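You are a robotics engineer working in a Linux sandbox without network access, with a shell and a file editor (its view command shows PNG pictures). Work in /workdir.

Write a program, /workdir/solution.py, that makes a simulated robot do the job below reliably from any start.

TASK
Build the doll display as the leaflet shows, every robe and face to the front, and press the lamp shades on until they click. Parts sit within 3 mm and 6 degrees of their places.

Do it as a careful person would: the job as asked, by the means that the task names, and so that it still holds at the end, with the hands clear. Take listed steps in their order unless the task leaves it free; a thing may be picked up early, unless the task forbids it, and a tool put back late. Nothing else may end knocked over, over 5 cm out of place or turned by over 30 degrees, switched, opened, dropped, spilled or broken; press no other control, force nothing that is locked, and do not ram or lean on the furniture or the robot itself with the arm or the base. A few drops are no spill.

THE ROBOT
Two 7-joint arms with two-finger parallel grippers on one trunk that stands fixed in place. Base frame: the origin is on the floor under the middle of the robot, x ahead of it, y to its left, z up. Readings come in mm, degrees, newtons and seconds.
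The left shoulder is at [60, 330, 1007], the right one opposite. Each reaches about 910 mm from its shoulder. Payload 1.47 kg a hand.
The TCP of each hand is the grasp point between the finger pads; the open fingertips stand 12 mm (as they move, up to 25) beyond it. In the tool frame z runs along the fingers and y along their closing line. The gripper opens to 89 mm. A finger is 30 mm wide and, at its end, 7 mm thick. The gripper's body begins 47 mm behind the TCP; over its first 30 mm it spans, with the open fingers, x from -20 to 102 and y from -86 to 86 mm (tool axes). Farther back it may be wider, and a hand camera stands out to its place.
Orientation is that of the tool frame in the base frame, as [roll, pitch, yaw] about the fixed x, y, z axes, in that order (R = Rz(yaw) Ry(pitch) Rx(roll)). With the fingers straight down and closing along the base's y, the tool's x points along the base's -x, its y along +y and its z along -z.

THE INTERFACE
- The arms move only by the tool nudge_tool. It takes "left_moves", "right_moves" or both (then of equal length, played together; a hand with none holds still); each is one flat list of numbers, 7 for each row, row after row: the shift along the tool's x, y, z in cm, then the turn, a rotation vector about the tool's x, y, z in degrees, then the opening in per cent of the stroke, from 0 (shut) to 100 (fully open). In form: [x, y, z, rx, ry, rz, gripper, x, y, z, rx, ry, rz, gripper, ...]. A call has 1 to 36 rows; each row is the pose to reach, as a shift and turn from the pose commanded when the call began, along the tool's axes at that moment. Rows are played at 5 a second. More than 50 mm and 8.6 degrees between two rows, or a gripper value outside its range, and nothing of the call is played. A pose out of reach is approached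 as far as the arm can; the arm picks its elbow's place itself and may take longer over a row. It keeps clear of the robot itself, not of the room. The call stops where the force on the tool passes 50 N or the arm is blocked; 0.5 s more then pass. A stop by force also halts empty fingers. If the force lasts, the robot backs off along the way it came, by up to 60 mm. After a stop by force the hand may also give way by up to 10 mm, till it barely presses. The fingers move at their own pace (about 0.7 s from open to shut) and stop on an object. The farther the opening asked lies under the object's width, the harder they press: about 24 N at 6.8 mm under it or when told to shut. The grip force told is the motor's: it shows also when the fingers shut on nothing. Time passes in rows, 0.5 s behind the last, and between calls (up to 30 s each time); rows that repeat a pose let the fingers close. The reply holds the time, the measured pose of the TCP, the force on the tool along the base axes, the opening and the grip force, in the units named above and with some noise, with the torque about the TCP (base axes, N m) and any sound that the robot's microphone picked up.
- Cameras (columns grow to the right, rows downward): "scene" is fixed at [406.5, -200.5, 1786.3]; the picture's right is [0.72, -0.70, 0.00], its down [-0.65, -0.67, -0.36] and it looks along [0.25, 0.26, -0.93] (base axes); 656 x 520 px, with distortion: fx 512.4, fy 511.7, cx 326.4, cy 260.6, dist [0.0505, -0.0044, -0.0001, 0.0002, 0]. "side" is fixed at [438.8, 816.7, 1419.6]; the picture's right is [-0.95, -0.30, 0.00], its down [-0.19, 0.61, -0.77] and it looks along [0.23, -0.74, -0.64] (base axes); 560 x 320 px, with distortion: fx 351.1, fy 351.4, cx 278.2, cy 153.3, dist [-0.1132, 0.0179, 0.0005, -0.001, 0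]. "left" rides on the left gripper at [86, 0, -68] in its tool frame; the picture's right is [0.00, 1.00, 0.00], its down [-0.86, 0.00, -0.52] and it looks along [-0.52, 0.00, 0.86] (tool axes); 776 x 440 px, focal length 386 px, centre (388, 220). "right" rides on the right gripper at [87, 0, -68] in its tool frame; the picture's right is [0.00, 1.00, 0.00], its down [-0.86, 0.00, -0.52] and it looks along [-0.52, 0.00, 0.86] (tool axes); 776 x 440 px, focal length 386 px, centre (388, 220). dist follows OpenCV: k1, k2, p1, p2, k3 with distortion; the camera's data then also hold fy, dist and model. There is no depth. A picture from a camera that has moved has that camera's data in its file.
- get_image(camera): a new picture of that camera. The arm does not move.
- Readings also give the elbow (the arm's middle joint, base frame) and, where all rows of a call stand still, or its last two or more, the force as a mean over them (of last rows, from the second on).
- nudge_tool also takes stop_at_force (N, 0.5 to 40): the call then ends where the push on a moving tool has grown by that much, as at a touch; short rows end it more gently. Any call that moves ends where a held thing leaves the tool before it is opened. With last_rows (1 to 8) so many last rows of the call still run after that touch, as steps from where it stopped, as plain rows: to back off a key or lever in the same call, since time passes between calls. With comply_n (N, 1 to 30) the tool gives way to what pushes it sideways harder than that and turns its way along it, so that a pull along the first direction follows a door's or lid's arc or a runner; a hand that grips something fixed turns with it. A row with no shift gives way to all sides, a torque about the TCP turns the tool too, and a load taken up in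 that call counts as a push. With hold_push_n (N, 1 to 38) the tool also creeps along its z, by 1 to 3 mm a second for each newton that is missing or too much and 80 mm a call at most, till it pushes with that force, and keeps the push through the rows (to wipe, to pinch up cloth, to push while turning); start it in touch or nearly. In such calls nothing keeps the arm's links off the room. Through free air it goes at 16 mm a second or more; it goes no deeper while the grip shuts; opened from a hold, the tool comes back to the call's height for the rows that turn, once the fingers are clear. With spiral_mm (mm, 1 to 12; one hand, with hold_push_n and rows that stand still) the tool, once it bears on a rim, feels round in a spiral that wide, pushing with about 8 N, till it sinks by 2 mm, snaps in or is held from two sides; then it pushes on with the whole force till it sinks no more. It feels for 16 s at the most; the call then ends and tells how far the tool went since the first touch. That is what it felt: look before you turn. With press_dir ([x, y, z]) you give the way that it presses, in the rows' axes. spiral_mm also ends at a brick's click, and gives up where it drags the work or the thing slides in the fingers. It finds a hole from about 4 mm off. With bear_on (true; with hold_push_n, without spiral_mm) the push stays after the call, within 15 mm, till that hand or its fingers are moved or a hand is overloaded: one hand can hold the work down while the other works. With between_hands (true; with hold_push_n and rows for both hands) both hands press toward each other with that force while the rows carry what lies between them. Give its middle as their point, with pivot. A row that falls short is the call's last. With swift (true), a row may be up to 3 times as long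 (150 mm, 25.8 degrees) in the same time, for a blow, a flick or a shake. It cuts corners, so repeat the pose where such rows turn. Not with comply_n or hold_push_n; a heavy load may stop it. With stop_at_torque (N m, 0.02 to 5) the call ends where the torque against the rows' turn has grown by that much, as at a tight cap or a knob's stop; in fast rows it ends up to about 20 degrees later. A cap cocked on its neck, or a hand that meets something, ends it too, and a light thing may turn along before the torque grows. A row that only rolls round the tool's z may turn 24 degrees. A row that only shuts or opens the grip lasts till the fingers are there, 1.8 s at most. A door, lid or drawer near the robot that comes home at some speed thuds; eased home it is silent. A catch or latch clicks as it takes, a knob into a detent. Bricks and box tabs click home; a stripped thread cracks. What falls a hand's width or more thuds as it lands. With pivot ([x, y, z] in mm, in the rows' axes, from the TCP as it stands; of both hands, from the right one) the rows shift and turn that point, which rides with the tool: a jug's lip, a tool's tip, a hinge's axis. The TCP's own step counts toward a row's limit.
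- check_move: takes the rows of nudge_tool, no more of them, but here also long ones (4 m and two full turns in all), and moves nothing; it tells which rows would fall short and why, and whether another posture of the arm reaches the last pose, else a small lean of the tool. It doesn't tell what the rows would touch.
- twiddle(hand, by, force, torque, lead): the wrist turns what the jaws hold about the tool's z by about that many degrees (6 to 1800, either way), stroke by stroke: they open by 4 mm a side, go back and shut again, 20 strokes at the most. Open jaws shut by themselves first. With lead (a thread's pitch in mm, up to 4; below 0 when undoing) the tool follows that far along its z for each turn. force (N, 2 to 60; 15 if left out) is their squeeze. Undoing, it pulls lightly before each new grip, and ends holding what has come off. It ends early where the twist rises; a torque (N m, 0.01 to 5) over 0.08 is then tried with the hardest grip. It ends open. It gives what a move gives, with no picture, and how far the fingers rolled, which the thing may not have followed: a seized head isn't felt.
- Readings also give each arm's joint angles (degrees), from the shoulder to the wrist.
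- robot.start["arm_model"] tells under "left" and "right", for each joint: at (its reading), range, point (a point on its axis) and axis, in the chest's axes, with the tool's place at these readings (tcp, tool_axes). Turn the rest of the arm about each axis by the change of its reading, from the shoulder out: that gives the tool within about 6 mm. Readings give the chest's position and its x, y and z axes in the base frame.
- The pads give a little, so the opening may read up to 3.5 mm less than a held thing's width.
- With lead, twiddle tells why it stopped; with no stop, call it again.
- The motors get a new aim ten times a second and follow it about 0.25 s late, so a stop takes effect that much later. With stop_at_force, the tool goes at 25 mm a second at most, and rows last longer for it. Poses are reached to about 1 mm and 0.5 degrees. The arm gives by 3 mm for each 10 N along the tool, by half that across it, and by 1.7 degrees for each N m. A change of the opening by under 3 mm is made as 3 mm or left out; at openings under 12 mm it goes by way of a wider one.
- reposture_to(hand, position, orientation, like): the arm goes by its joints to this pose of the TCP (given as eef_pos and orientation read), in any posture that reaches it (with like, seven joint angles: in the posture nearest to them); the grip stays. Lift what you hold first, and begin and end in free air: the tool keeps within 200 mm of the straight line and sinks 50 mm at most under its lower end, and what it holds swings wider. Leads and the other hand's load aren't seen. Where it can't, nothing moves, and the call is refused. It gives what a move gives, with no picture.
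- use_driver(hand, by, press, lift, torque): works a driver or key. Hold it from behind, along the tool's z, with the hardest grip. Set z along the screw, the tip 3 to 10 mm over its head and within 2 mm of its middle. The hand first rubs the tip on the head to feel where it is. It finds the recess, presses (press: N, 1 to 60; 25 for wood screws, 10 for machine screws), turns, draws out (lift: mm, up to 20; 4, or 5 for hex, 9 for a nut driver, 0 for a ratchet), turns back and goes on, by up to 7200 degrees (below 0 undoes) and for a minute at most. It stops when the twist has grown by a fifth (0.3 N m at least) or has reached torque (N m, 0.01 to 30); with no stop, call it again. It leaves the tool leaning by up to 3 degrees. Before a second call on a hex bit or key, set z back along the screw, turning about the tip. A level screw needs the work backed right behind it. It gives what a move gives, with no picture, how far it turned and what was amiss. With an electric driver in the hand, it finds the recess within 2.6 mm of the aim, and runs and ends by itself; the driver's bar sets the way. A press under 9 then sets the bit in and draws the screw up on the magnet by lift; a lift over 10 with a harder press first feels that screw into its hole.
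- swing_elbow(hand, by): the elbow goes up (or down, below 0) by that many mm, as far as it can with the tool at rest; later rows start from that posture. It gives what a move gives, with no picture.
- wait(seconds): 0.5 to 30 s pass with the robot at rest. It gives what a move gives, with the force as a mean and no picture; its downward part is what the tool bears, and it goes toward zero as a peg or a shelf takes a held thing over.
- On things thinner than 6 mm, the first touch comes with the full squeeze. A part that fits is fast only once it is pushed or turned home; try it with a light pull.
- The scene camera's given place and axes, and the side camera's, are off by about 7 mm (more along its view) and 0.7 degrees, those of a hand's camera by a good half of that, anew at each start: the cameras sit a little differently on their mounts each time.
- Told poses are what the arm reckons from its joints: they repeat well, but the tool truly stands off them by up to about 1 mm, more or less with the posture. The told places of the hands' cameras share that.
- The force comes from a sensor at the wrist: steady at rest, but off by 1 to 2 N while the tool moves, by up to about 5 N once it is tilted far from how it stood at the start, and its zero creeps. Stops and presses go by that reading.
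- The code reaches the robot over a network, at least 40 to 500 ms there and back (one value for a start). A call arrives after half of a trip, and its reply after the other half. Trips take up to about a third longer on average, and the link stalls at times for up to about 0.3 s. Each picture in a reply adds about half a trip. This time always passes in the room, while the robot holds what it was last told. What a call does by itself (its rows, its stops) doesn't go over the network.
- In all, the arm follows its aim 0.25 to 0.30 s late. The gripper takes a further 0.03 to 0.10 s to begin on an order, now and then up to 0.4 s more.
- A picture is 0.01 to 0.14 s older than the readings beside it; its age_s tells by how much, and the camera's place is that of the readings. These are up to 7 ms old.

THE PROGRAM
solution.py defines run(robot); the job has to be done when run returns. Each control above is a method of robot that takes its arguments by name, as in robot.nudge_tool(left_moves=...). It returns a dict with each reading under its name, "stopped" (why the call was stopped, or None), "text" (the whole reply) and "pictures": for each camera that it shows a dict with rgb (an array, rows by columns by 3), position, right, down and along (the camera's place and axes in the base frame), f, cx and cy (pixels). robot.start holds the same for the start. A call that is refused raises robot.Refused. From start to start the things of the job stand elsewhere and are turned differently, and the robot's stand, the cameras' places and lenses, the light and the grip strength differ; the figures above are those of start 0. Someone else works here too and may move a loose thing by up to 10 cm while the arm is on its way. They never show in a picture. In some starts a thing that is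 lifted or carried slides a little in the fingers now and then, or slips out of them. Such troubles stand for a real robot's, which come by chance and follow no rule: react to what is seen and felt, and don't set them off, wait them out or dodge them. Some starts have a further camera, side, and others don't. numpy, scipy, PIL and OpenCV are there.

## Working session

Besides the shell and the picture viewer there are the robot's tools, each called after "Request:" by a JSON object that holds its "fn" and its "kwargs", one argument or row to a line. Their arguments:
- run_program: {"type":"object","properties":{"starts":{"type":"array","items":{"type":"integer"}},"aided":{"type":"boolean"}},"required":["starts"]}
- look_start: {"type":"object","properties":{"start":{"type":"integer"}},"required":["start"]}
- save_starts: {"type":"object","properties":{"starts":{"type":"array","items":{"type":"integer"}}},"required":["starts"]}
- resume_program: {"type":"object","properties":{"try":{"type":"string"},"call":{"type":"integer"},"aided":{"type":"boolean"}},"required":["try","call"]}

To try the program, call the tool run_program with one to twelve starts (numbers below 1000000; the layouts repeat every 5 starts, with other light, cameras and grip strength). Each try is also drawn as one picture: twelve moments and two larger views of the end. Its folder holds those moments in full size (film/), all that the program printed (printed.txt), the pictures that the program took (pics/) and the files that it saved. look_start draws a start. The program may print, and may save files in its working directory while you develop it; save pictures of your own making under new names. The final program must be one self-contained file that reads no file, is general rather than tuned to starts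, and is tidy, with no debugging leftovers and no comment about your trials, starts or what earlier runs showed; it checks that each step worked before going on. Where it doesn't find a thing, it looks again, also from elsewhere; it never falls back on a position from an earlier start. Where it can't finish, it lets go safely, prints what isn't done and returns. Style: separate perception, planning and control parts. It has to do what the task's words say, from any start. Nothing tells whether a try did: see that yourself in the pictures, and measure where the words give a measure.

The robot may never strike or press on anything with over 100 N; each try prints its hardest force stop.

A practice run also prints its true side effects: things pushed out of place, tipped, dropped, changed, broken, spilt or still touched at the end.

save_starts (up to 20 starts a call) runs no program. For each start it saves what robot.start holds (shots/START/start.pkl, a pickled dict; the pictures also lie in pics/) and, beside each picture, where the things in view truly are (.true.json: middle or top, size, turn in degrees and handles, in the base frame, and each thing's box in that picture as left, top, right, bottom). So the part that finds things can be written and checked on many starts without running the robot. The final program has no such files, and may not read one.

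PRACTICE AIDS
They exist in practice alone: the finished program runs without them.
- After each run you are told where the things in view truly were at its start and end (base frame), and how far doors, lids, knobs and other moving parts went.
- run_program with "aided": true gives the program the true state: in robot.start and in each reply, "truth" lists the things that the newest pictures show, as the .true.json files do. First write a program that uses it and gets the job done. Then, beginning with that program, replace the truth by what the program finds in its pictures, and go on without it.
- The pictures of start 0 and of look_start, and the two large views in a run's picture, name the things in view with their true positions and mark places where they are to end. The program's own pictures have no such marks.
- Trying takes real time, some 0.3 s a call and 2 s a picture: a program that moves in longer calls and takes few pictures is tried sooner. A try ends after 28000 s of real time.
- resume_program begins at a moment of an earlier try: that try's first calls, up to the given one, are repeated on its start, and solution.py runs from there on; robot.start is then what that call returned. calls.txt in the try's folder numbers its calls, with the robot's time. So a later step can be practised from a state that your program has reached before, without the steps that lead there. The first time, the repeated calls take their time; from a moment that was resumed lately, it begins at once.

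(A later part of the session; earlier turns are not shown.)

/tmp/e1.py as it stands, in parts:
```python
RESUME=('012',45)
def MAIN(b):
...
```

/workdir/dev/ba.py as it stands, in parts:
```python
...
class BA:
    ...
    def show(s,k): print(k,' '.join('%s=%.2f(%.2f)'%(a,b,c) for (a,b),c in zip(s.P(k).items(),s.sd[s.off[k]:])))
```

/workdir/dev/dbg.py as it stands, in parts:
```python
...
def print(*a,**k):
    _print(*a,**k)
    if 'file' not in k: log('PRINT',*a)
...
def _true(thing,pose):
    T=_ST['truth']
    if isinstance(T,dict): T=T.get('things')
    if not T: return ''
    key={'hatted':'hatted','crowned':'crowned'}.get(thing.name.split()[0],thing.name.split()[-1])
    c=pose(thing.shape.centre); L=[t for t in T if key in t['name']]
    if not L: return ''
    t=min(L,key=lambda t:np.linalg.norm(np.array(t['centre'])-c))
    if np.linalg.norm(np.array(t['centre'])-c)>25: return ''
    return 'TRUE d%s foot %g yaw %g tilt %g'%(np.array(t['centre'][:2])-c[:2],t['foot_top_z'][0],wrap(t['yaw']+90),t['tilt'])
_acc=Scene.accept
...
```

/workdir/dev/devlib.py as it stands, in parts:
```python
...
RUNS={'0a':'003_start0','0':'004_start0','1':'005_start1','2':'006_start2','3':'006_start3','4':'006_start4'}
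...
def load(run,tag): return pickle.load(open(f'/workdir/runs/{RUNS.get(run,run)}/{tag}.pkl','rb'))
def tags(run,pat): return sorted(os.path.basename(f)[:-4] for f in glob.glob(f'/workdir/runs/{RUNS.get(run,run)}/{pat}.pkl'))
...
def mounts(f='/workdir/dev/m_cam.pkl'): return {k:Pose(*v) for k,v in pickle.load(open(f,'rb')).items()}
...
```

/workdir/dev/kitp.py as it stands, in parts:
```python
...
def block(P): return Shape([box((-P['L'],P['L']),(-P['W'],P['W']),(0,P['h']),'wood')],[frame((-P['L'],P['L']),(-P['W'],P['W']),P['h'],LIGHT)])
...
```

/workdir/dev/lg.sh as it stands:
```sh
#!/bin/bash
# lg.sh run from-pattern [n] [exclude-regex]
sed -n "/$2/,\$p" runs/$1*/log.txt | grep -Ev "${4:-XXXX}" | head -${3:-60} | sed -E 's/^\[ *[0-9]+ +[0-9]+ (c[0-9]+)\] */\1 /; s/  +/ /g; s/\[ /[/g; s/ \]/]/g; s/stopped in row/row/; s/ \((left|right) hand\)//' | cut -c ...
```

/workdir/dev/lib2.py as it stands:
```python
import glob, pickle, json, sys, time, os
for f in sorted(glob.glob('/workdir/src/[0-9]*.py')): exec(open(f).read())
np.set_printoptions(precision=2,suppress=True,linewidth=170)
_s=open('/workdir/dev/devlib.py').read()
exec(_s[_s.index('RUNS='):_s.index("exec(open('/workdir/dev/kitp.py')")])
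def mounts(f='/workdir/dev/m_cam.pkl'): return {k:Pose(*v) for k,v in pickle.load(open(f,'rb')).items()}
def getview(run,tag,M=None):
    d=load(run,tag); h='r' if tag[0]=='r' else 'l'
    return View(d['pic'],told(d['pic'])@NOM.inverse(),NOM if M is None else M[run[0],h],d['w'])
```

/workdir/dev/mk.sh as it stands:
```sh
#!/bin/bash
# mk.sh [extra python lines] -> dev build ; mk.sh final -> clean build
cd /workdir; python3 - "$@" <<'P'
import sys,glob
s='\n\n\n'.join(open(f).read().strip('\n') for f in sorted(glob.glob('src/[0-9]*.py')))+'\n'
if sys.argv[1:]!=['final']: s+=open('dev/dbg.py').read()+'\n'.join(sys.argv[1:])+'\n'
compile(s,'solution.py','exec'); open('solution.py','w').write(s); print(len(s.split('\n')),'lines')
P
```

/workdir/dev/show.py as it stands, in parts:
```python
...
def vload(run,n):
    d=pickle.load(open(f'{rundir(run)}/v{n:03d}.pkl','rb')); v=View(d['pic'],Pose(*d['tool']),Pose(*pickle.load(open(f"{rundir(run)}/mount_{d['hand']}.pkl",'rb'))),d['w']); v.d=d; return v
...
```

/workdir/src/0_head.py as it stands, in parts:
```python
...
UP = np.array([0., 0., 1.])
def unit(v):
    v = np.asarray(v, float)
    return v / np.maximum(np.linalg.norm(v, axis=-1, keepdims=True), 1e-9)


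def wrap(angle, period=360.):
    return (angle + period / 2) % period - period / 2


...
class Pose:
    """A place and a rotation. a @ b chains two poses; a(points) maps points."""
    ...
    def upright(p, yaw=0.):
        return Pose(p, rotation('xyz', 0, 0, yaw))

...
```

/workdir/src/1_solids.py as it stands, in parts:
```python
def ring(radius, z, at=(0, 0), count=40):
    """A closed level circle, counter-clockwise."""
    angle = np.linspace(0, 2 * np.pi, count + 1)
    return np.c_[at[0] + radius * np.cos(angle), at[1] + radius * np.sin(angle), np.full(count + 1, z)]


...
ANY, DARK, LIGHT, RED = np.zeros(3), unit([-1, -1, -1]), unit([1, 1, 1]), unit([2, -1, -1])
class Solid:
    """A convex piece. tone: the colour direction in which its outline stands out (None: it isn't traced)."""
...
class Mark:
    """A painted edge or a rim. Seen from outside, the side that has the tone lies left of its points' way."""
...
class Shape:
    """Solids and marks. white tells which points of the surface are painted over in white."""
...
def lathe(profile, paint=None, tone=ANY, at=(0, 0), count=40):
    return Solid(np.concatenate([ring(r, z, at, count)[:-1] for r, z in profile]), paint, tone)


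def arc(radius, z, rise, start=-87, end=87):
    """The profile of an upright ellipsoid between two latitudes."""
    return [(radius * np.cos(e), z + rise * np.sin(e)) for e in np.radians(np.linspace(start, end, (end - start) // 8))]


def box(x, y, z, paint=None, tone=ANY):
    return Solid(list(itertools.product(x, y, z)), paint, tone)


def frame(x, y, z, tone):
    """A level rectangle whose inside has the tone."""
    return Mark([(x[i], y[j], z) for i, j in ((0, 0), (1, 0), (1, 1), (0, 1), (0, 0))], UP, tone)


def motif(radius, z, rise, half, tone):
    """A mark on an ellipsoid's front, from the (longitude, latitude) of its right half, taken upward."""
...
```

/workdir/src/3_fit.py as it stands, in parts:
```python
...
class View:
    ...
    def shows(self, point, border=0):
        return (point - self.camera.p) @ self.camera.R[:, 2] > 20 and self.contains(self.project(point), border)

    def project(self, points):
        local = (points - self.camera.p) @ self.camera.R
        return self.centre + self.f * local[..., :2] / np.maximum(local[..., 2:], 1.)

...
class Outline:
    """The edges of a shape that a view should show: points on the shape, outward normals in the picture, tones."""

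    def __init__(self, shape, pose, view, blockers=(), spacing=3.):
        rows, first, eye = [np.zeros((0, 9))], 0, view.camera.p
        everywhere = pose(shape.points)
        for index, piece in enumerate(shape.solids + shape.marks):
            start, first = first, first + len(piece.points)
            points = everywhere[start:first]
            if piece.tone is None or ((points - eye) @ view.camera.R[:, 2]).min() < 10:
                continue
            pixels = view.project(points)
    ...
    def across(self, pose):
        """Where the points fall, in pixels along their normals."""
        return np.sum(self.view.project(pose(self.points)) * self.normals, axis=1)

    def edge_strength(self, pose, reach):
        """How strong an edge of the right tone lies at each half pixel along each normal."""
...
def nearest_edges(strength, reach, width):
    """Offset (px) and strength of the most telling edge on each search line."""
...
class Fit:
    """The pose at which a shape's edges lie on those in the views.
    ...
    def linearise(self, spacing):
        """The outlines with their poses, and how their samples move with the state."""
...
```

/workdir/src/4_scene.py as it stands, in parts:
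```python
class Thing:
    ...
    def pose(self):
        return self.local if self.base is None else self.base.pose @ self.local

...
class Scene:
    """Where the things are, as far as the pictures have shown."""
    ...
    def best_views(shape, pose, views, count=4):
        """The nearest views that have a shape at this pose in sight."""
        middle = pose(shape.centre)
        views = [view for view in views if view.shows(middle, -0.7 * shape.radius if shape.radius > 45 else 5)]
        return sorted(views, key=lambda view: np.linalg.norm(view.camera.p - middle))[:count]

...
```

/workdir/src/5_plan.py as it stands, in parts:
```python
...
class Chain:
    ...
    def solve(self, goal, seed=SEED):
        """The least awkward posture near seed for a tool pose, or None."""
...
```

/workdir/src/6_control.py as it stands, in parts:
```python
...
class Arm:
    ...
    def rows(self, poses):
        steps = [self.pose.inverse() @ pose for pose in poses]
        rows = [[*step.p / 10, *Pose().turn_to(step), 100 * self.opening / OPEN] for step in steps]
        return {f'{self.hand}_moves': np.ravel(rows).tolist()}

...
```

View /tmp/a.png

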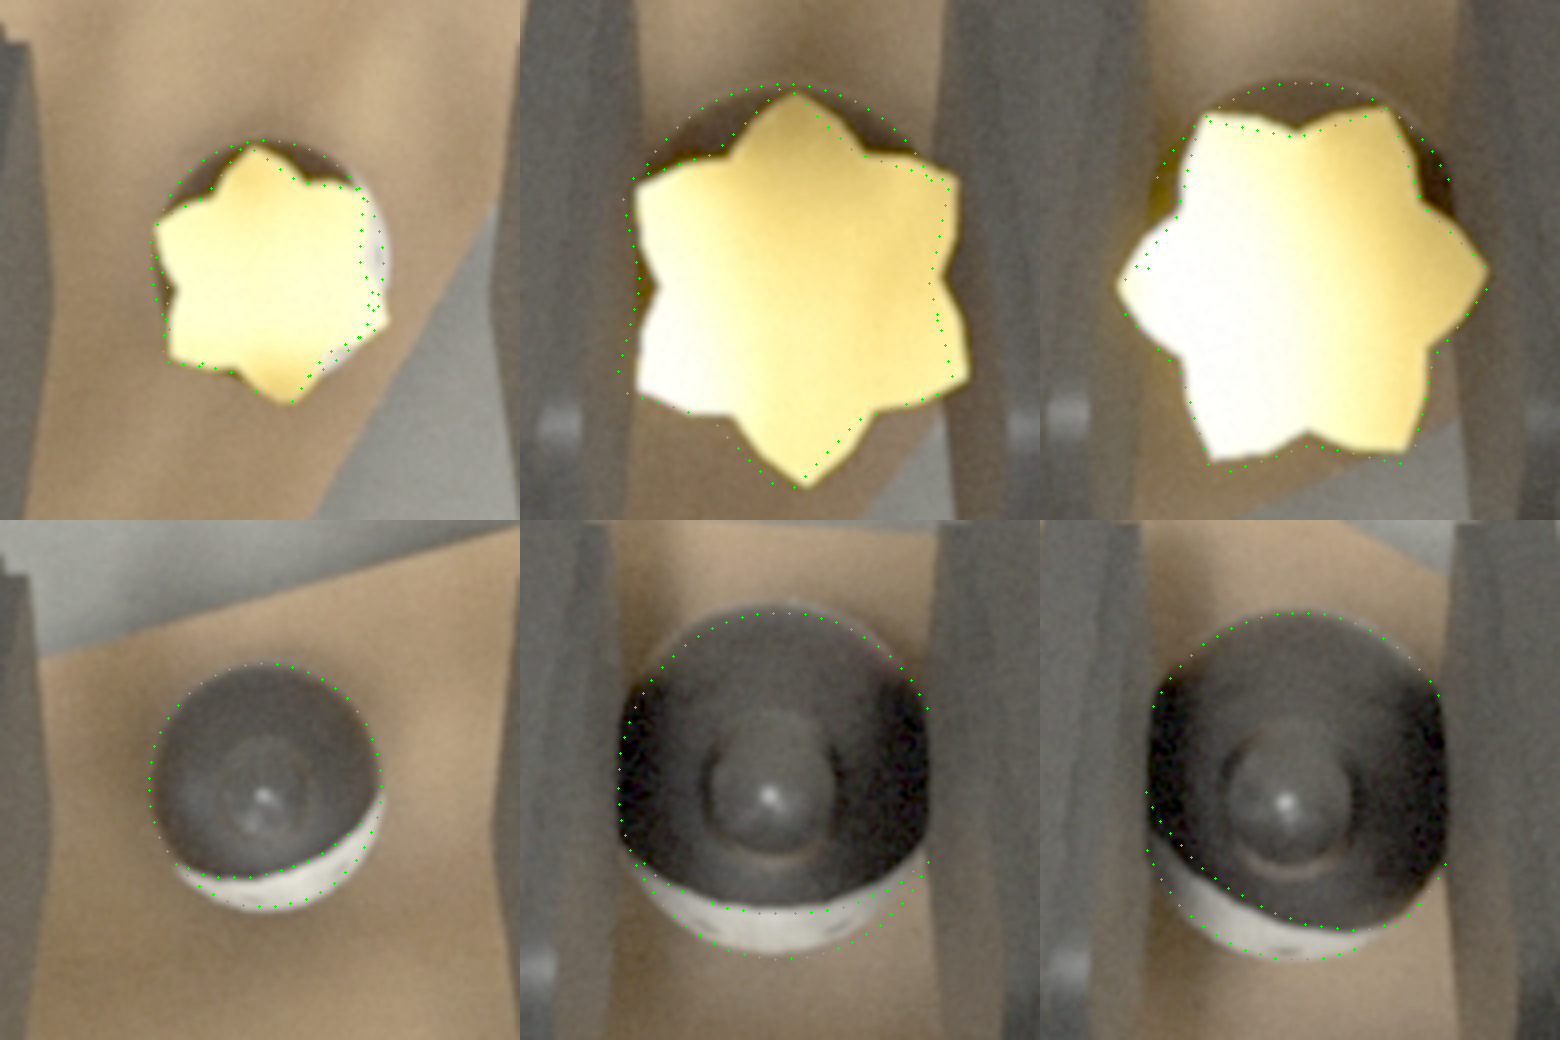

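```bash
cd /workdir/dev
cat > ba2.py <<'E'
# generic shape BA: groups = [(views, pose, slack6)], make(params)->Shape
__name__='x'
exec(open('/workdir/dev/show.py').read())
eul=lambda R:Rotation.from_matrix(R).as_euler('xyz',degrees=True)
def ba(make,P,groups,free,iters=5,sig=None,blockers=()):
    P=dict(P); P0=dict(P); sig=sig or {}
    for it in range(iters):
        shape=make(P); var={k:make({**P,k:P[k]+1e-2}) for k in free}
        H=np.diag([1/sig.get(k,1.)**2 for k in free]); g=-np.array([(P[k]-P0[k])/sig.get(k,1.)**2 for k in free]); sc=[]; out=[]
        for G in groups:
            f=Fit(G['make'](P) if 'make' in G else shape,G['pose'],G['views'],G['slack'],G.get('blockers',()),G['pose'].R,G.get('pivot',(0,0,0))); G['fit']=f; sc.append(f.score)
            ols,S=f.linearise(2.)
            if not ols: continue
            st=np.concatenate([o.edge_strength(p,6) for o,p in ols]); off,st=nearest_edges(st,6,2.)
            w=st**2/(st**2+100)/(1+(off/1.2)**2)**2
            J=[]
            for k in free:
                vs=G['make']({**P,k:P[k]+1e-2}) if 'make' in G else var[k]; col=[]
                for o,p in ols:
                    a,b,s=o.rows[:,0].astype(int),o.rows[:,1].astype(int),o.rows[:,2:3]
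                    q=vs.points[a]*(1-s)+vs.points[b]*s
                    col.append((np.sum(o.view.project(p(q))*o.normals,1)-o.across(p))/1e-2)
                J.append(np.concatenate(col))
            J=np.array(J).T; A=S.T@(w[:,None]*S)+np.eye(6); B=S.T@(w[:,None]*J); Ai=np.linalg.inv(A)
            H=H+J.T@(w[:,None]*J)-B.T@Ai@B; g=g+J.T@(w*off)-B.T@Ai@(S.T@(w*off)-f.state)
        d=np.linalg.solve(H,g)
        for k,x in zip(free,d): P[k]+=x
    print('score %.2f'%np.mean(sc),{k:round(float(P[k]),2) for k in free}); return P
def crops(items,cols=4,half=65,z=3,gamma=.55):
    ims=[]
    for v,shape,P in items:
        c=v.project(P(shape.centre)).astype(int); x0,y0=np.clip(c[0]-half,0,776-2*half),np.clip(c[1]-half,0,440-2*half)
        crop=(255*(v.rgb[y0:y0+2*half,x0:x0+2*half]/255)**gamma).astype(np.uint8)
        im=cv2.resize(crop[...,::-1],None,fx=z,fy=z,interpolation=cv2.INTER_CUBIC); ims.append(im)
        o=Outline(shape,P,v,(),3)
        if len(o.points):
            off,st=nearest_edges(o.edge_strength(P,6),6,1.)
            for q,ok in zip(v.project(P(o.points)),(abs(off)<1)&(st>4)): cv2.circle(im,tuple(np.rint((q-(x0,y0)+.5)*z-.5).astype(int).tolist()),1,(0,255,0) if ok else (255,0,255),-1)
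    while len(ims)%cols: ims.append(0*ims[0])
    cv2.imwrite('/tmp/a.png',np.vstack([np.hstack(ims[i:i+cols]) for i in range(0,len(ims),cols)]))
def truth(v,key,near):
    T=v.d['truth']; T=T['things'] if isinstance(T,dict) else T
    t=min([t for t in T if key in t['name']],key=lambda t:np.linalg.norm(np.array(t['centre'][:2])-near[:2]))
    return Pose.upright((*t['centre'][:2],t['foot_top_z'][0]),wrap(t['yaw']+90)),t['tilt']
E
cat > /tmp/t4.py <<'E'
exec(open('/workdir/dev/ba2.py').read())
def head(P,kind):
    z=P['z']; r=P['r']; h=P['h']
    hairline=[(0,-70),(45,-58),(70,-32),(P['a4'],-10),(P['a3'],6),(P['a2'],24),(40,P['e2']),(20,P['e1']),(0,P['e0'])]
    solids=[lathe(arc(r,z,h),'black'),lathe([(2.6,0),(4,3),(4,16)],'wood',count=16)]; marks=[motif(r,z,h,hairline,LIGHT)]
    if kind=='bare':
        solids+=[lathe(arc(P['br'],P['bz'],P['br']),'black',DARK,count=16)]; marks+=[Mark(ring(P['bm'],P['bmz'],count=20),UP,ANY)]
    if kind=='hatted':
        solids+=[lathe([(7.5,38),(P['hr'],P['hz'])],'black',DARK,count=20),box((P['t0'],P['t1']),(-P['tw'],P['tw']),(41,P['tz']),'black',DARK)]
        marks+=[Mark(ring(P['hr'],P['hz'],count=24),UP,LIGHT),frame((P['t0'],P['t1']),(-P['tw'],P['tw']),P['tz'],LIGHT)]
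    if kind=='crowned':
        star=ring(1,P['cz'],count=24); star[:,:2]*=np.resize([P['c0'],P['c1'],P['c2'],P['c1']],25)[:,None]
        solids+=[lathe([(5,39),(P['c2'],P['cz'])],'gold',None,count=12)]; marks+=[Mark(star,UP,unit([1,.8,0]))]
    return Shape(solids,marks)
P=dict(z=27.5,r=12.5,h=12.75,a4=75.5,a3=71.8,a2=60.8,e2=39.5,e1=45.8,e0=48.3,br=4.7,bz=41.5,bm=4.7,bmz=41.5,hr=5.1,hz=46,t0=5.4,t1=6.8,tw=3.2,tz=63,cz=50,c0=12.1,c1=10.8,c2=9)
G=[]
def add(run,ns,kind,near,zs=.6):
    vs=[vload(run,n) for n in ns]; pose,tilt=truth(vs[0],kind,np.array(near))
    if tilt==0: G.append(dict(views=vs,pose=pose,slack=[1,1,zs,.02,.02,.5],kind=kind,ns=ns,make=lambda P:head(P,kind)))
for n in range(1,43):
    add('013',[n],*(('crowned',(691,-188)) if n<28 else ('bare',(744,-212))))
    if n%3==1:
        for k,near in (('hatted',(694,-243)),('bare',(748,-268)),('bare',(741,-156))):
            v=vload('013',n)
            if v.shows(np.array([*near,775.]),40):
                try: add('013',[n],k,near)
                except ValueError: pass
add('012',[28],'hatted',(694,-243))
print(len(G))
free=[k for k in P if k not in('tz',)]
sig=dict(a4=3,a3=3,a2=3,e2=3,e1=3,e0=3)
P=ba(lambda P:head(P,'bare'),P,G,free,5,sig)
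pickle.dump(P,open('/tmp/headP.pkl','wb'))
for k in ('bare','hatted','crowned'): print(k,np.mean([g['fit'].pose.p-g['pose'].p for g in G if g['kind']==k],0),np.mean([g['fit'].score for g in G if g['kind']==k]))
sel=[g for g in G if g['kind']=='bare'][-14::4]+[g for g in G if g['kind']=='hatted'][-7::2]+[g for g in G if g['kind']=='crowned'][1:12:3]
crops([(g['views'][0],g['make'](P),g['fit'].pose) for g in sel])
E
OMP_NUM_THREADS=1 python3 /tmp/t4.py
```

```text
62
score 0.81 {'z': 26.97, 'r': 12.59, 'h': 12.47, 'a4': 75.47, 'a3': 72.09, 'a2': 63.41, 'e2': 41.9, 'e1': 47.78, 'e0': 50.14, 'br': 4.7, 'bz': 41.5, 'bm': 4.79, 'bmz': 41.62, 'hr': 4.58, 'hz': 48.25, 't0': 5.41, 't1': 7.15, 'tw': 2.79, 'cz': 45.95, 'c0': 12.08, 'c1': 10.57, 'c2': 9.07}
bare [-0.06 -0.38 -0.02] 0.8355931781991455
hatted [ 0.35 -0.26  0.02] 0.805911008177018
crowned [ 0.27 -0.12  0.17] 0.7374779860862624
```

View /tmp/a.png

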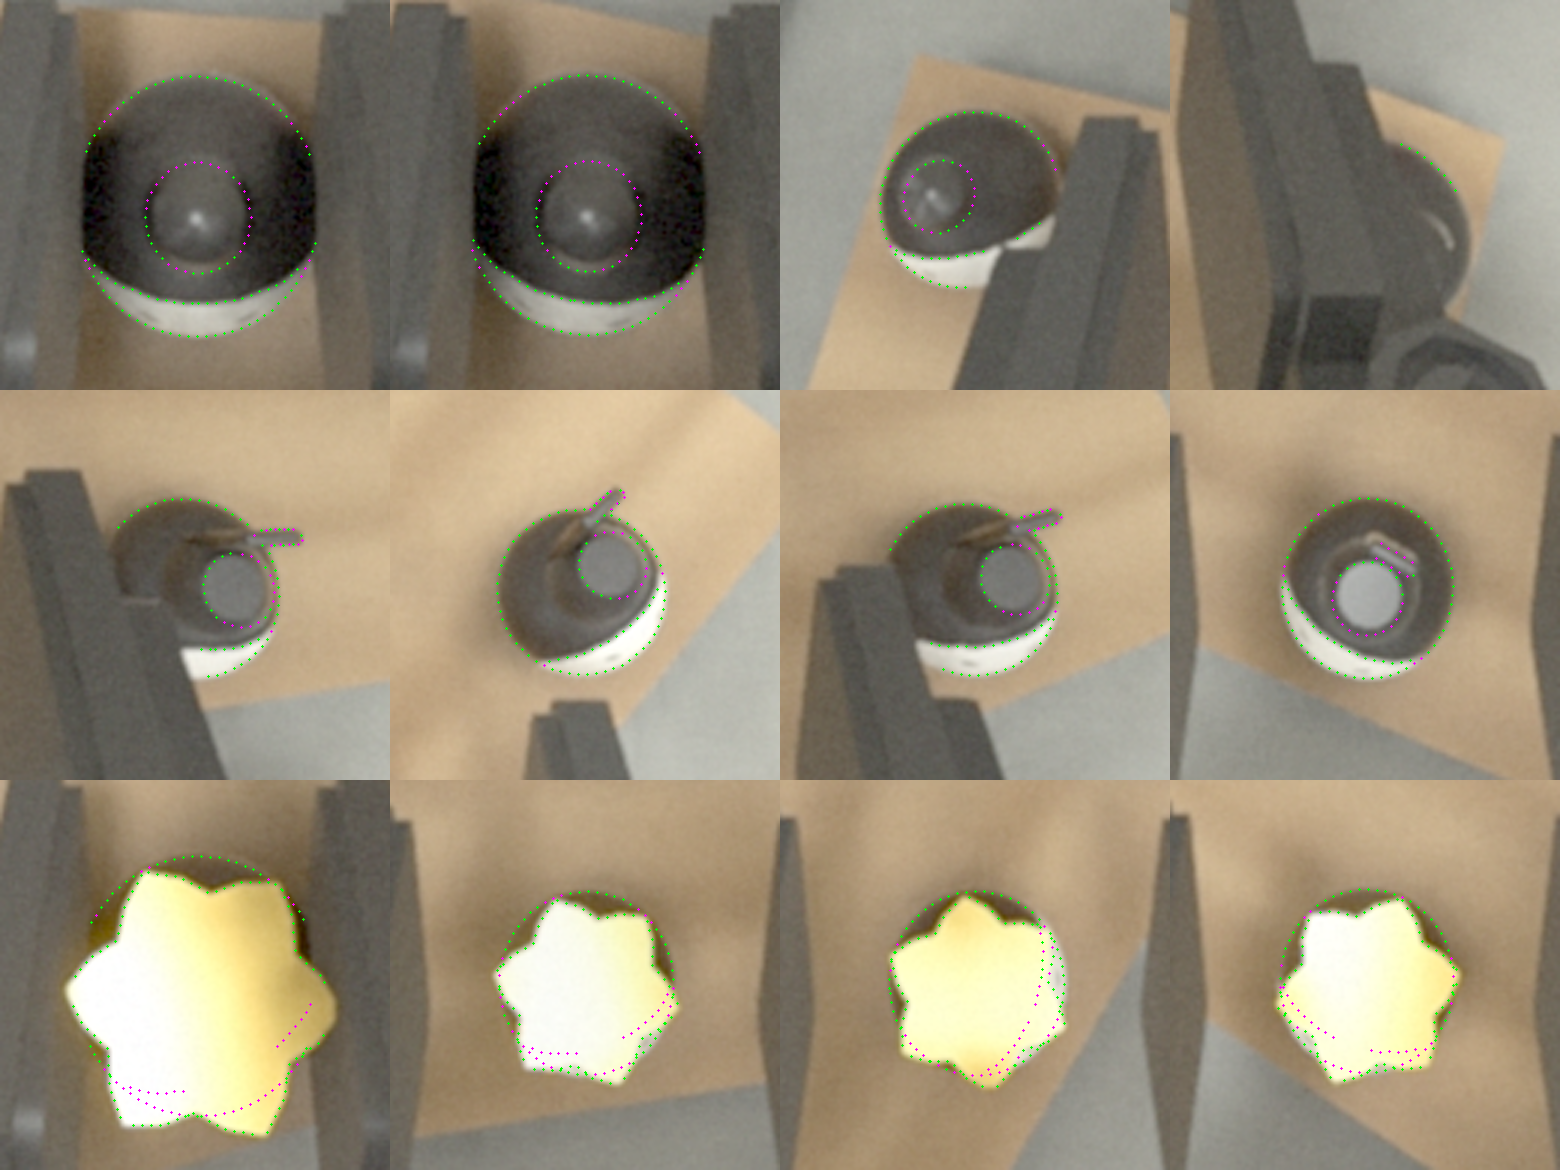

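```bash
cd /workdir/dev && cat > /tmp/t5.py <<'E'
exec(open('/workdir/dev/ba2.py').read())
PP=pickle.load(open('/workdir/dev/poses.pkl','rb')); print(type(PP),list(PP)[:60] if isinstance(PP,dict) else ''); print(RUNS)
M=mounts(); print(list(M))
E
OMP_NUM_THREADS=1 python3 /tmp/t5.py; ls ../runs/005*/ | tr '\n' ' '; sed -n '/^RUNS=/,/kitp/p' devlib.py | head -30
```

```text
<class 'dict'> [('0', 'dais'), ('0', 'step'), ('0', 'blue'), ('0', 'purple'), ('0', 'pink'), ('0', 'yellow'), ('0', 'green'), ('0', 'hat'), ('0', 'crown'), ('0', 'bare0'), ('0', 'leaf0'), ('0', 'bare1'), ('0', 'leaf1'), ('0', 'bare2'), ('0', 'leaf2'), ('0', 'hblock'), ('0', 'rack'), ('0', 'sblock'), ('0', 'ptree'), ('0', 'gtree'), ('0', 'shade0'), ('0', 'shade1'), ('0', 'stem0'), ('0', 'stem1'), ('1', 'dais'), ('1', 'step'), ('1', 'blue'), ('1', 'purple'), ('1', 'pink'), ('1', 'yellow'), ('1', 'green'), ('1', 'hat'), ('1', 'crown'), ('1', 'bare0'), ('1', 'leaf0'), ('1', 'bare1'), ('1', 'leaf1'), ('1', 'bare2'), ('1', 'leaf2'), ('1', 'hblock'), ('1', 'rack'), ('1', 'sblock'), ('1', 'ptree'), ('1', 'gtree'), ('1', 'shade0'), ('1', 'shade1'), ('1', 'stem0'), ('1', 'stem1'), ('2', 'dais'), ('2', 'step'), ('2', 'blue'), ('2', 'purple'), ('2', 'pink'), ('2', 'yellow'), ('2', 'green'), ('2', 'hat'), ('2', 'crown'), ('2', 'bare0'), ('2', 'leaf0'), ('2', 'bare1')]
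{'0a': '003_start0', '0': '004_start0', '1': '005_start1', '2': '006_start2', '3': '006_start3', '4': '006_start4'}
[('0', 'l'), ('0', 'r'), ('1', 'l'), ('1', 'r'), ('2', 'l'), ('2', 'r'), ('3', 'l'), ('3', 'r'), ('4', 'l'), ('4', 'r')]
calls.txt film film.png ld0.pkl ld0.png ld1.pkl ld1.png ld2.pkl ld2.png ld3.pkl ld3.png ld4.pkl ld4.png ll0.pkl ll0.png ll1.pkl ll1.png ll2.pkl ll2.png ls0.pkl ls0.png ls1.pkl ls1.png ls2.pkl ls2.png lt0.pkl lt0.png lt1.pkl lt1.png pics printed.txt rb0.pkl rb0.png rd0.pkl rd0.png rd1.pkl rd1.png rd2.pkl rd2.png rd3.pkl rd3.png rh0.pkl rh0.png rh1.pkl rh1.png rh2.pkl rh2.png rp0.pkl rp0.png rp1.pkl rp1.png rs0.pkl rs0.png rs1.pkl rs1.png rs2.pkl rs2.png solution.py RUNS={'0a':'003_start0','0':'004_start0','1':'005_start1','2':'006_start2','3':'006_start3','4':'006_start4'}
def told(pic):
    return Pose(pic['position'], Rotation.from_matrix(np.c_[pic['right'],pic['down'],pic['along']]).as_matrix())
def load(run,tag): return pickle.load(open(f'/workdir/runs/{RUNS.get(run,run)}/{tag}.pkl','rb'))
def tags(run,pat): return sorted(os.path.basename(f)[:-4] for f in glob.glob(f'/workdir/runs/{RUNS.get(run,run)}/{pat}.pkl'))
def truth(run): return json.load(open(f'/workdir/shots/{run[0]}/pics/000_scene.true.json'))['things']
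def tpose(run,name,k=0):
    t=[t for t in truth(run) if name in t['name']][k]
    return Pose.upright([*t['centre'][:2],t['foot_top_z'][0]],t['yaw']+90)
def draw(view,items,scale=3,crop=None,gamma=0.75):
    """items: (outline,pose)"""
    im=(255*(view.rgb[...,::-1]/255)**gamma).astype(np.uint8)
    im=cv2.resize(im,None,fx=scale,fy=scale,interpolation=cv2.INTER_CUBIC); al=[]
    for o,pose in items:
        if not len(o.points): continue
        px=view.project(pose(o.points)); al.append(px)
        off,st=nearest_edges(o.edge_strength(pose,5),5,1.0)
        for q,a,b in zip(px,off,st):
            c=(0,255,0) if abs(a)<1 and b>3 else (255,0,255)
            cv2.circle(im,tuple(np.rint(((q+.5)*scale-.5)*16).astype(int)),16,c,-1,cv2.LINE_AA,4)
    if crop and al:
        al=np.concatenate(al); a=np.maximum(al.min(0)-crop,0)*scale; b=(al.max(0)+crop)*scale
        im=im[int(a[1]):int(b[1]),int(a[0]):int(b[0])]
    return im
def mont(ims,cols,out='/tmp/a.png',size=None):
    if size: ims=[cv2.resize(i,None,fx=size/max(i.shape[:2]),fy=size/max(i.shape[:2]),interpolation=cv2.INTER_AREA if size<max(i.shape[:2]) else cv2.INTER_CUBIC) for i in ims]
    h,w=max(i.shape[0] for i in ims),max(i.shape[1] for i in ims)
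    ims=[cv2.copyMakeBorder(i,0,h-i.shape[0],0,w-i.shape[1],0) for i in ims]
    while len(ims)%cols: ims.append(np.zeros_like(ims[0]))
    cv2.imwrite(out,np.vstack([np.hstack(ims[i:i+cols]) for i in range(0,len(ims),cols)]))
```

```bash
cd /workdir/dev && cat >> ba2.py <<'E'
_PP=pickle.load(open('/workdir/dev/poses.pkl','rb')); _M=mounts()
def oldpose(run,key):
    v=_PP[run,key]; return Pose(*v) if isinstance(v,tuple) else v
def oldviews(run,key,shape,count=5,far=330):
    P=oldpose(run,key); vs=[getview(run,t,_M) for t in tags(run,'[rl]??')]
    return [v for v in Scene.best_views(shape,P,vs,count) if np.linalg.norm(v.camera.p-P.p)<far],P
E
cat > /tmp/t4.py <<'E'
exec(open('/workdir/dev/ba2.py').read())
def head(P,kind):
    z=P['z']; r=P['r']; h=P['h']
    hairline=[(0,-70),(45,-58),(70,-32),(P['a4'],-10),(P['a3'],6),(P['a2'],24),(40,P['e2']),(20,P['e1']),(0,P['e0'])]
    solids=[lathe(arc(r,z,h),'black'),lathe([(2.6,0),(4,3),(4,16)],'wood',count=16)]; marks=[motif(r,z,h,hairline,LIGHT)]
    if kind=='bare':
        solids+=[lathe(arc(P['br'],P['bz'],P['br']),'black',DARK,count=16)]; marks+=[Mark(ring(P['bm'],P['bmz'],count=20),UP,LIGHT)]
    if kind=='hatted':
        solids+=[lathe([(P['h0'],38),(P['hr'],P['hz'])],'black',DARK,count=20),box((P['t0'],P['t1']),(-P['tw'],P['tw']),(41,P['tz']),'black',DARK)]
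        marks+=[Mark(ring(P['hr'],P['hz'],count=24),UP,LIGHT),frame((P['t0'],P['t1']),(-P['tw'],P['tw']),P['tz'],LIGHT)]
    if kind=='crowned':
        star=ring(1,0,count=24); star[:,:2]*=np.resize([P['c0'],P['c1'],P['c2'],P['c1']],25)[:,None]; star[:,2]=np.resize([P['cz'],(P['cz']+P['cv'])/2,P['cv'],(P['cz']+P['cv'])/2],25)
        solids+=[Solid(np.r_[ring(5,39,count=6)[:-1],star[:-1:4]*[.97,.97,1]],'gold',None)]; marks+=[Mark(star,UP,unit([1,.8,0]))]
    return Shape(solids,marks)
P=dict(z=27,r=12.5,h=12.5,a4=75.5,a3=72,a2=63,e2=41.5,e1=47.5,e0=50,br=4.7,bz=41.5,bm=4.1,bmz=42.5,h0=7.5,hr=4.1,hz=48,t0=5.4,t1=7.1,tw=3,tz=63,cz=49.5,cv=49,c0=11.8,c1=10.3,c2=8.8)
G=[]
def add(run,ns,kind,near,zs=.1):
    vs=[vload(run,n) for n in ns]; pose,tilt=truth(vs[0],kind,np.array(near))
    if tilt==0: G.append(dict(views=vs,pose=pose,slack=[1,1,zs,.02,.02,.5],kind=kind,ns=ns,make=lambda P:head(P,kind)))
for n in range(1,43):
    if n%3!=0: add('013',[n],*(('crowned',(691,-188)) if n<28 else ('bare',(744,-212))))
    if n%6==1:
        for k,near in (('hatted',(694,-243)),('bare',(748,-268)),('crowned',(691,-188))):
            v=vload('013',n)
            if v.shows(np.array([*near,775.]),40):
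                try: add('013',[n],k,near)
                except ValueError: pass
add('012',[28],'hatted',(694,-243))
O=[]
for run in '01234':
    for key,kind in (('hat','hatted'),('crown','crowned'),('bare0','bare')):
        vs,p=oldviews(run,key,head(P,kind),4)
        O.append(dict(views=vs,pose=Pose.upright(p.p-UP,p.yaw),slack=[1,1,1,.02,.02,2],kind=kind,make=lambda P,kind=kind:head(P,kind)))
free=[k for k in P if k not in('z',)]
sig=dict(a4=3,a3=3,a2=3,e2=3,e1=3,e0=3)
P=ba(lambda P:head(P,'bare'),P,G+O,free,5,sig)
for k in ('bare','hatted','crowned'):
    for L in G,O: print(k,np.mean([g['fit'].pose.p-g['pose'].p for g in L if g['kind']==k],0),np.mean([g['fit'].score for g in L if g['kind']==k]))
sel=[(g,0) for g in G if g['kind']=='bare'][-2:]+[(g,0) for g in G if g['kind']=='hatted'][-1:]+[(g,0) for g in G if g['kind']=='crowned'][1:2]+[(g,k) for g in O[3:5]+O[6:8] for k in (0,2)]
crops([(g['views'][k],g['make'](P),g['fit'].pose) for g,k in sel])
# tilt estimates on held views
for n in (29,30):
    v=vload('012',n); p,R,_=v.d['state']['hatted head']; s=head(P,'hatted'); f=Fit(s,Pose(p,R),[v],[2.5,1,2.5,4,6,4],(),v.tool.R,(0,0,27)); print(n,f.score,eul(f.pose.R),truth(v,'hatted',p)[0].yaw,truth(v,'hatted',p)[1])
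for n in range(2,43,3):
    k,name=('crowned','crowned head') if n<28 else ('bare','middle bare head'); v=vload('013',n); T,t=truth(v,k,np.array((691,-188) if n<28 else (744,-212)))
    f=Fit(head(P,k),T,[v],[2.5,1,2.5,4,6,4],(),v.tool.R,(0,0,27)); print(n,'%.2f'%f.score,eul(f.pose.R),'%.0f'%T.yaw,t,f.pose.p-T.p)
E
OMP_NUM_THREADS=1 python3 /tmp/t4.py
```

```text
Traceback (most recent call last):
  File "/tmp/t4.py", line 32, in <module>
    vs,p=oldviews(run,key,head(P,kind),4)
         ~~~~~~~~^^^^^^^^^^^^^^^^^^^^^^^^
  File "<string>", line 49, in oldviews
  File "<string>", line 47, in oldpose
TypeError: Pose.__init__() takes from 1 to 3 positional arguments but 5 were given
```

View /tmp/a.png

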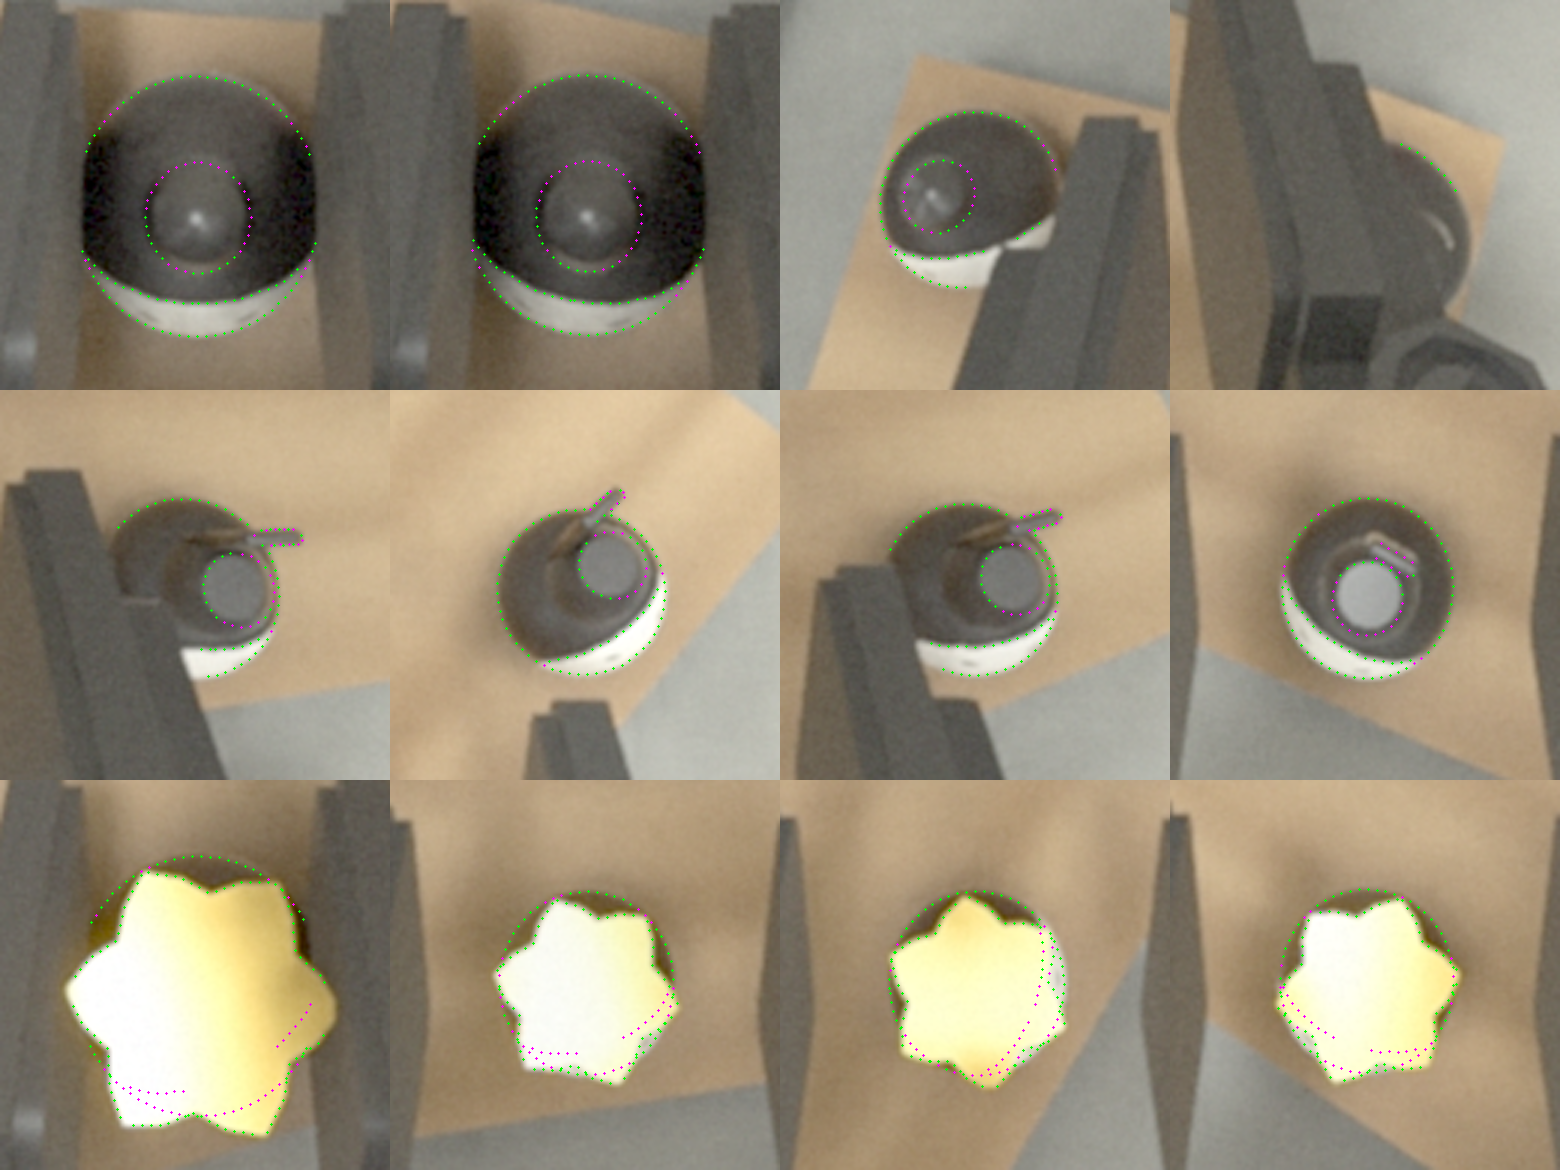

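```bash
cd /workdir/dev && python3 -c "
import pickle; print(pickle.load(open('poses.pkl','rb'))['0','hat'])"; sed -i 's/return Pose(\*v) if isinstance(v,tuple) else v/return Pose(*[x for x in v if isinstance(x,np.ndarray)][:2])/' ba2.py; OMP_NUM_THREADS=1 python3 /tmp/t4.py
```

```text
('hat', None, array([ 694.21194371, -213.96176578,  747.98753265]), array([[ 9.97485107e-01,  7.07692411e-02,  3.89557332e-03],
       [-7.07706522e-02,  9.97492588e-01,  2.25411216e-04],
       [-3.86985333e-03, -5.00536595e-04,  9.99992387e-01]]))
score 0.80 {'r': 12.59, 'h': 12.6, 'a4': 75.68, 'a3': 72.11, 'a2': 61.99, 'e2': 40.76, 'e1': 47.02, 'e0': 49.47, 'br': 4.72, 'bz': 42.02, 'bm': 4.23, 'bmz': 45.57, 'h0': 8.38, 'hr': 4.06, 'hz': 46.97, 't0': 5.44, 't1': 6.99, 'tw': 3.15, 'tz': 62.4, 'cz': 49.86, 'cv': 49.91, 'c0': 11.74, 'c1': 10.25, 'c2': 8.82}
bare [-0.16 -0.23 -0.  ] 0.7884573791492954
bare [ 0.3  -0.15  0.65] 0.8068943223781014
hatted [ 0.45 -0.1  -0.  ] 0.8255075863499386
hatted [ 0.33 -0.07  0.34] 0.8196573133427328
crowned [ 0.52 -0.16 -0.  ] 0.8041379603381953
crowned [ 0.74 -0.    0.37] 0.8037163496869149
29 0.841726618705036 [ 1.22  2.5  -1.98] -2.0 3
30 0.851063829787234 [ 4.16 -1.6   4.35] 6.000000000000001 5
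2 0.86 [ 0.58  0.39 13.05] 13 0 [ 0.32  0.59 -0.47]
5 0.83 [ 3.18  0.53 14.94] 15 3 [ 0.01  0.88 -0.47]
8 0.84 [ 1.03  0.1  14.77] 15 0 [ 0.11  0.19 -0.45]
11 0.82 [ 1.84 -0.76 15.86] 16 2 [ 0.06  0.66 -0.48]
14 0.79 [ 0.51  0.89 16.93] 17 1 [ 0.09 -0.18 -0.69]
17 0.88 [-1.42 -0.06 14.77] 15 1 [ 0.12 -0.37 -0.09]
20 0.82 [ 0.59  0.62 13.36] 13 0 [-0.41  0.35 -0.42]
23 0.92 [ 2.18 -1.16 12.02] 12 3 [ 0.52  0.81 -0.31]
26 0.85 [ 1.    0.3  12.24] 12 1 [-0.32  0.39 -0.29]
29 0.78 [1.46 0.72 5.96] 7 1 [-0.5  -0.04 -0.34]
32 0.76 [0.08 0.25 6.24] 7 0 [-0.02  0.   -0.36]
35 0.78 [ 0.25 -0.09  6.13] 7 0 [-0.06 -0.26 -0.28]
38 0.73 [0.3  0.62 4.68] 5 0 [-0.53  0.38  0.04]
41 0.81 [-1.28 -1.15  5.23] 5 2 [ 0.31 -0.13 -0.06]
```

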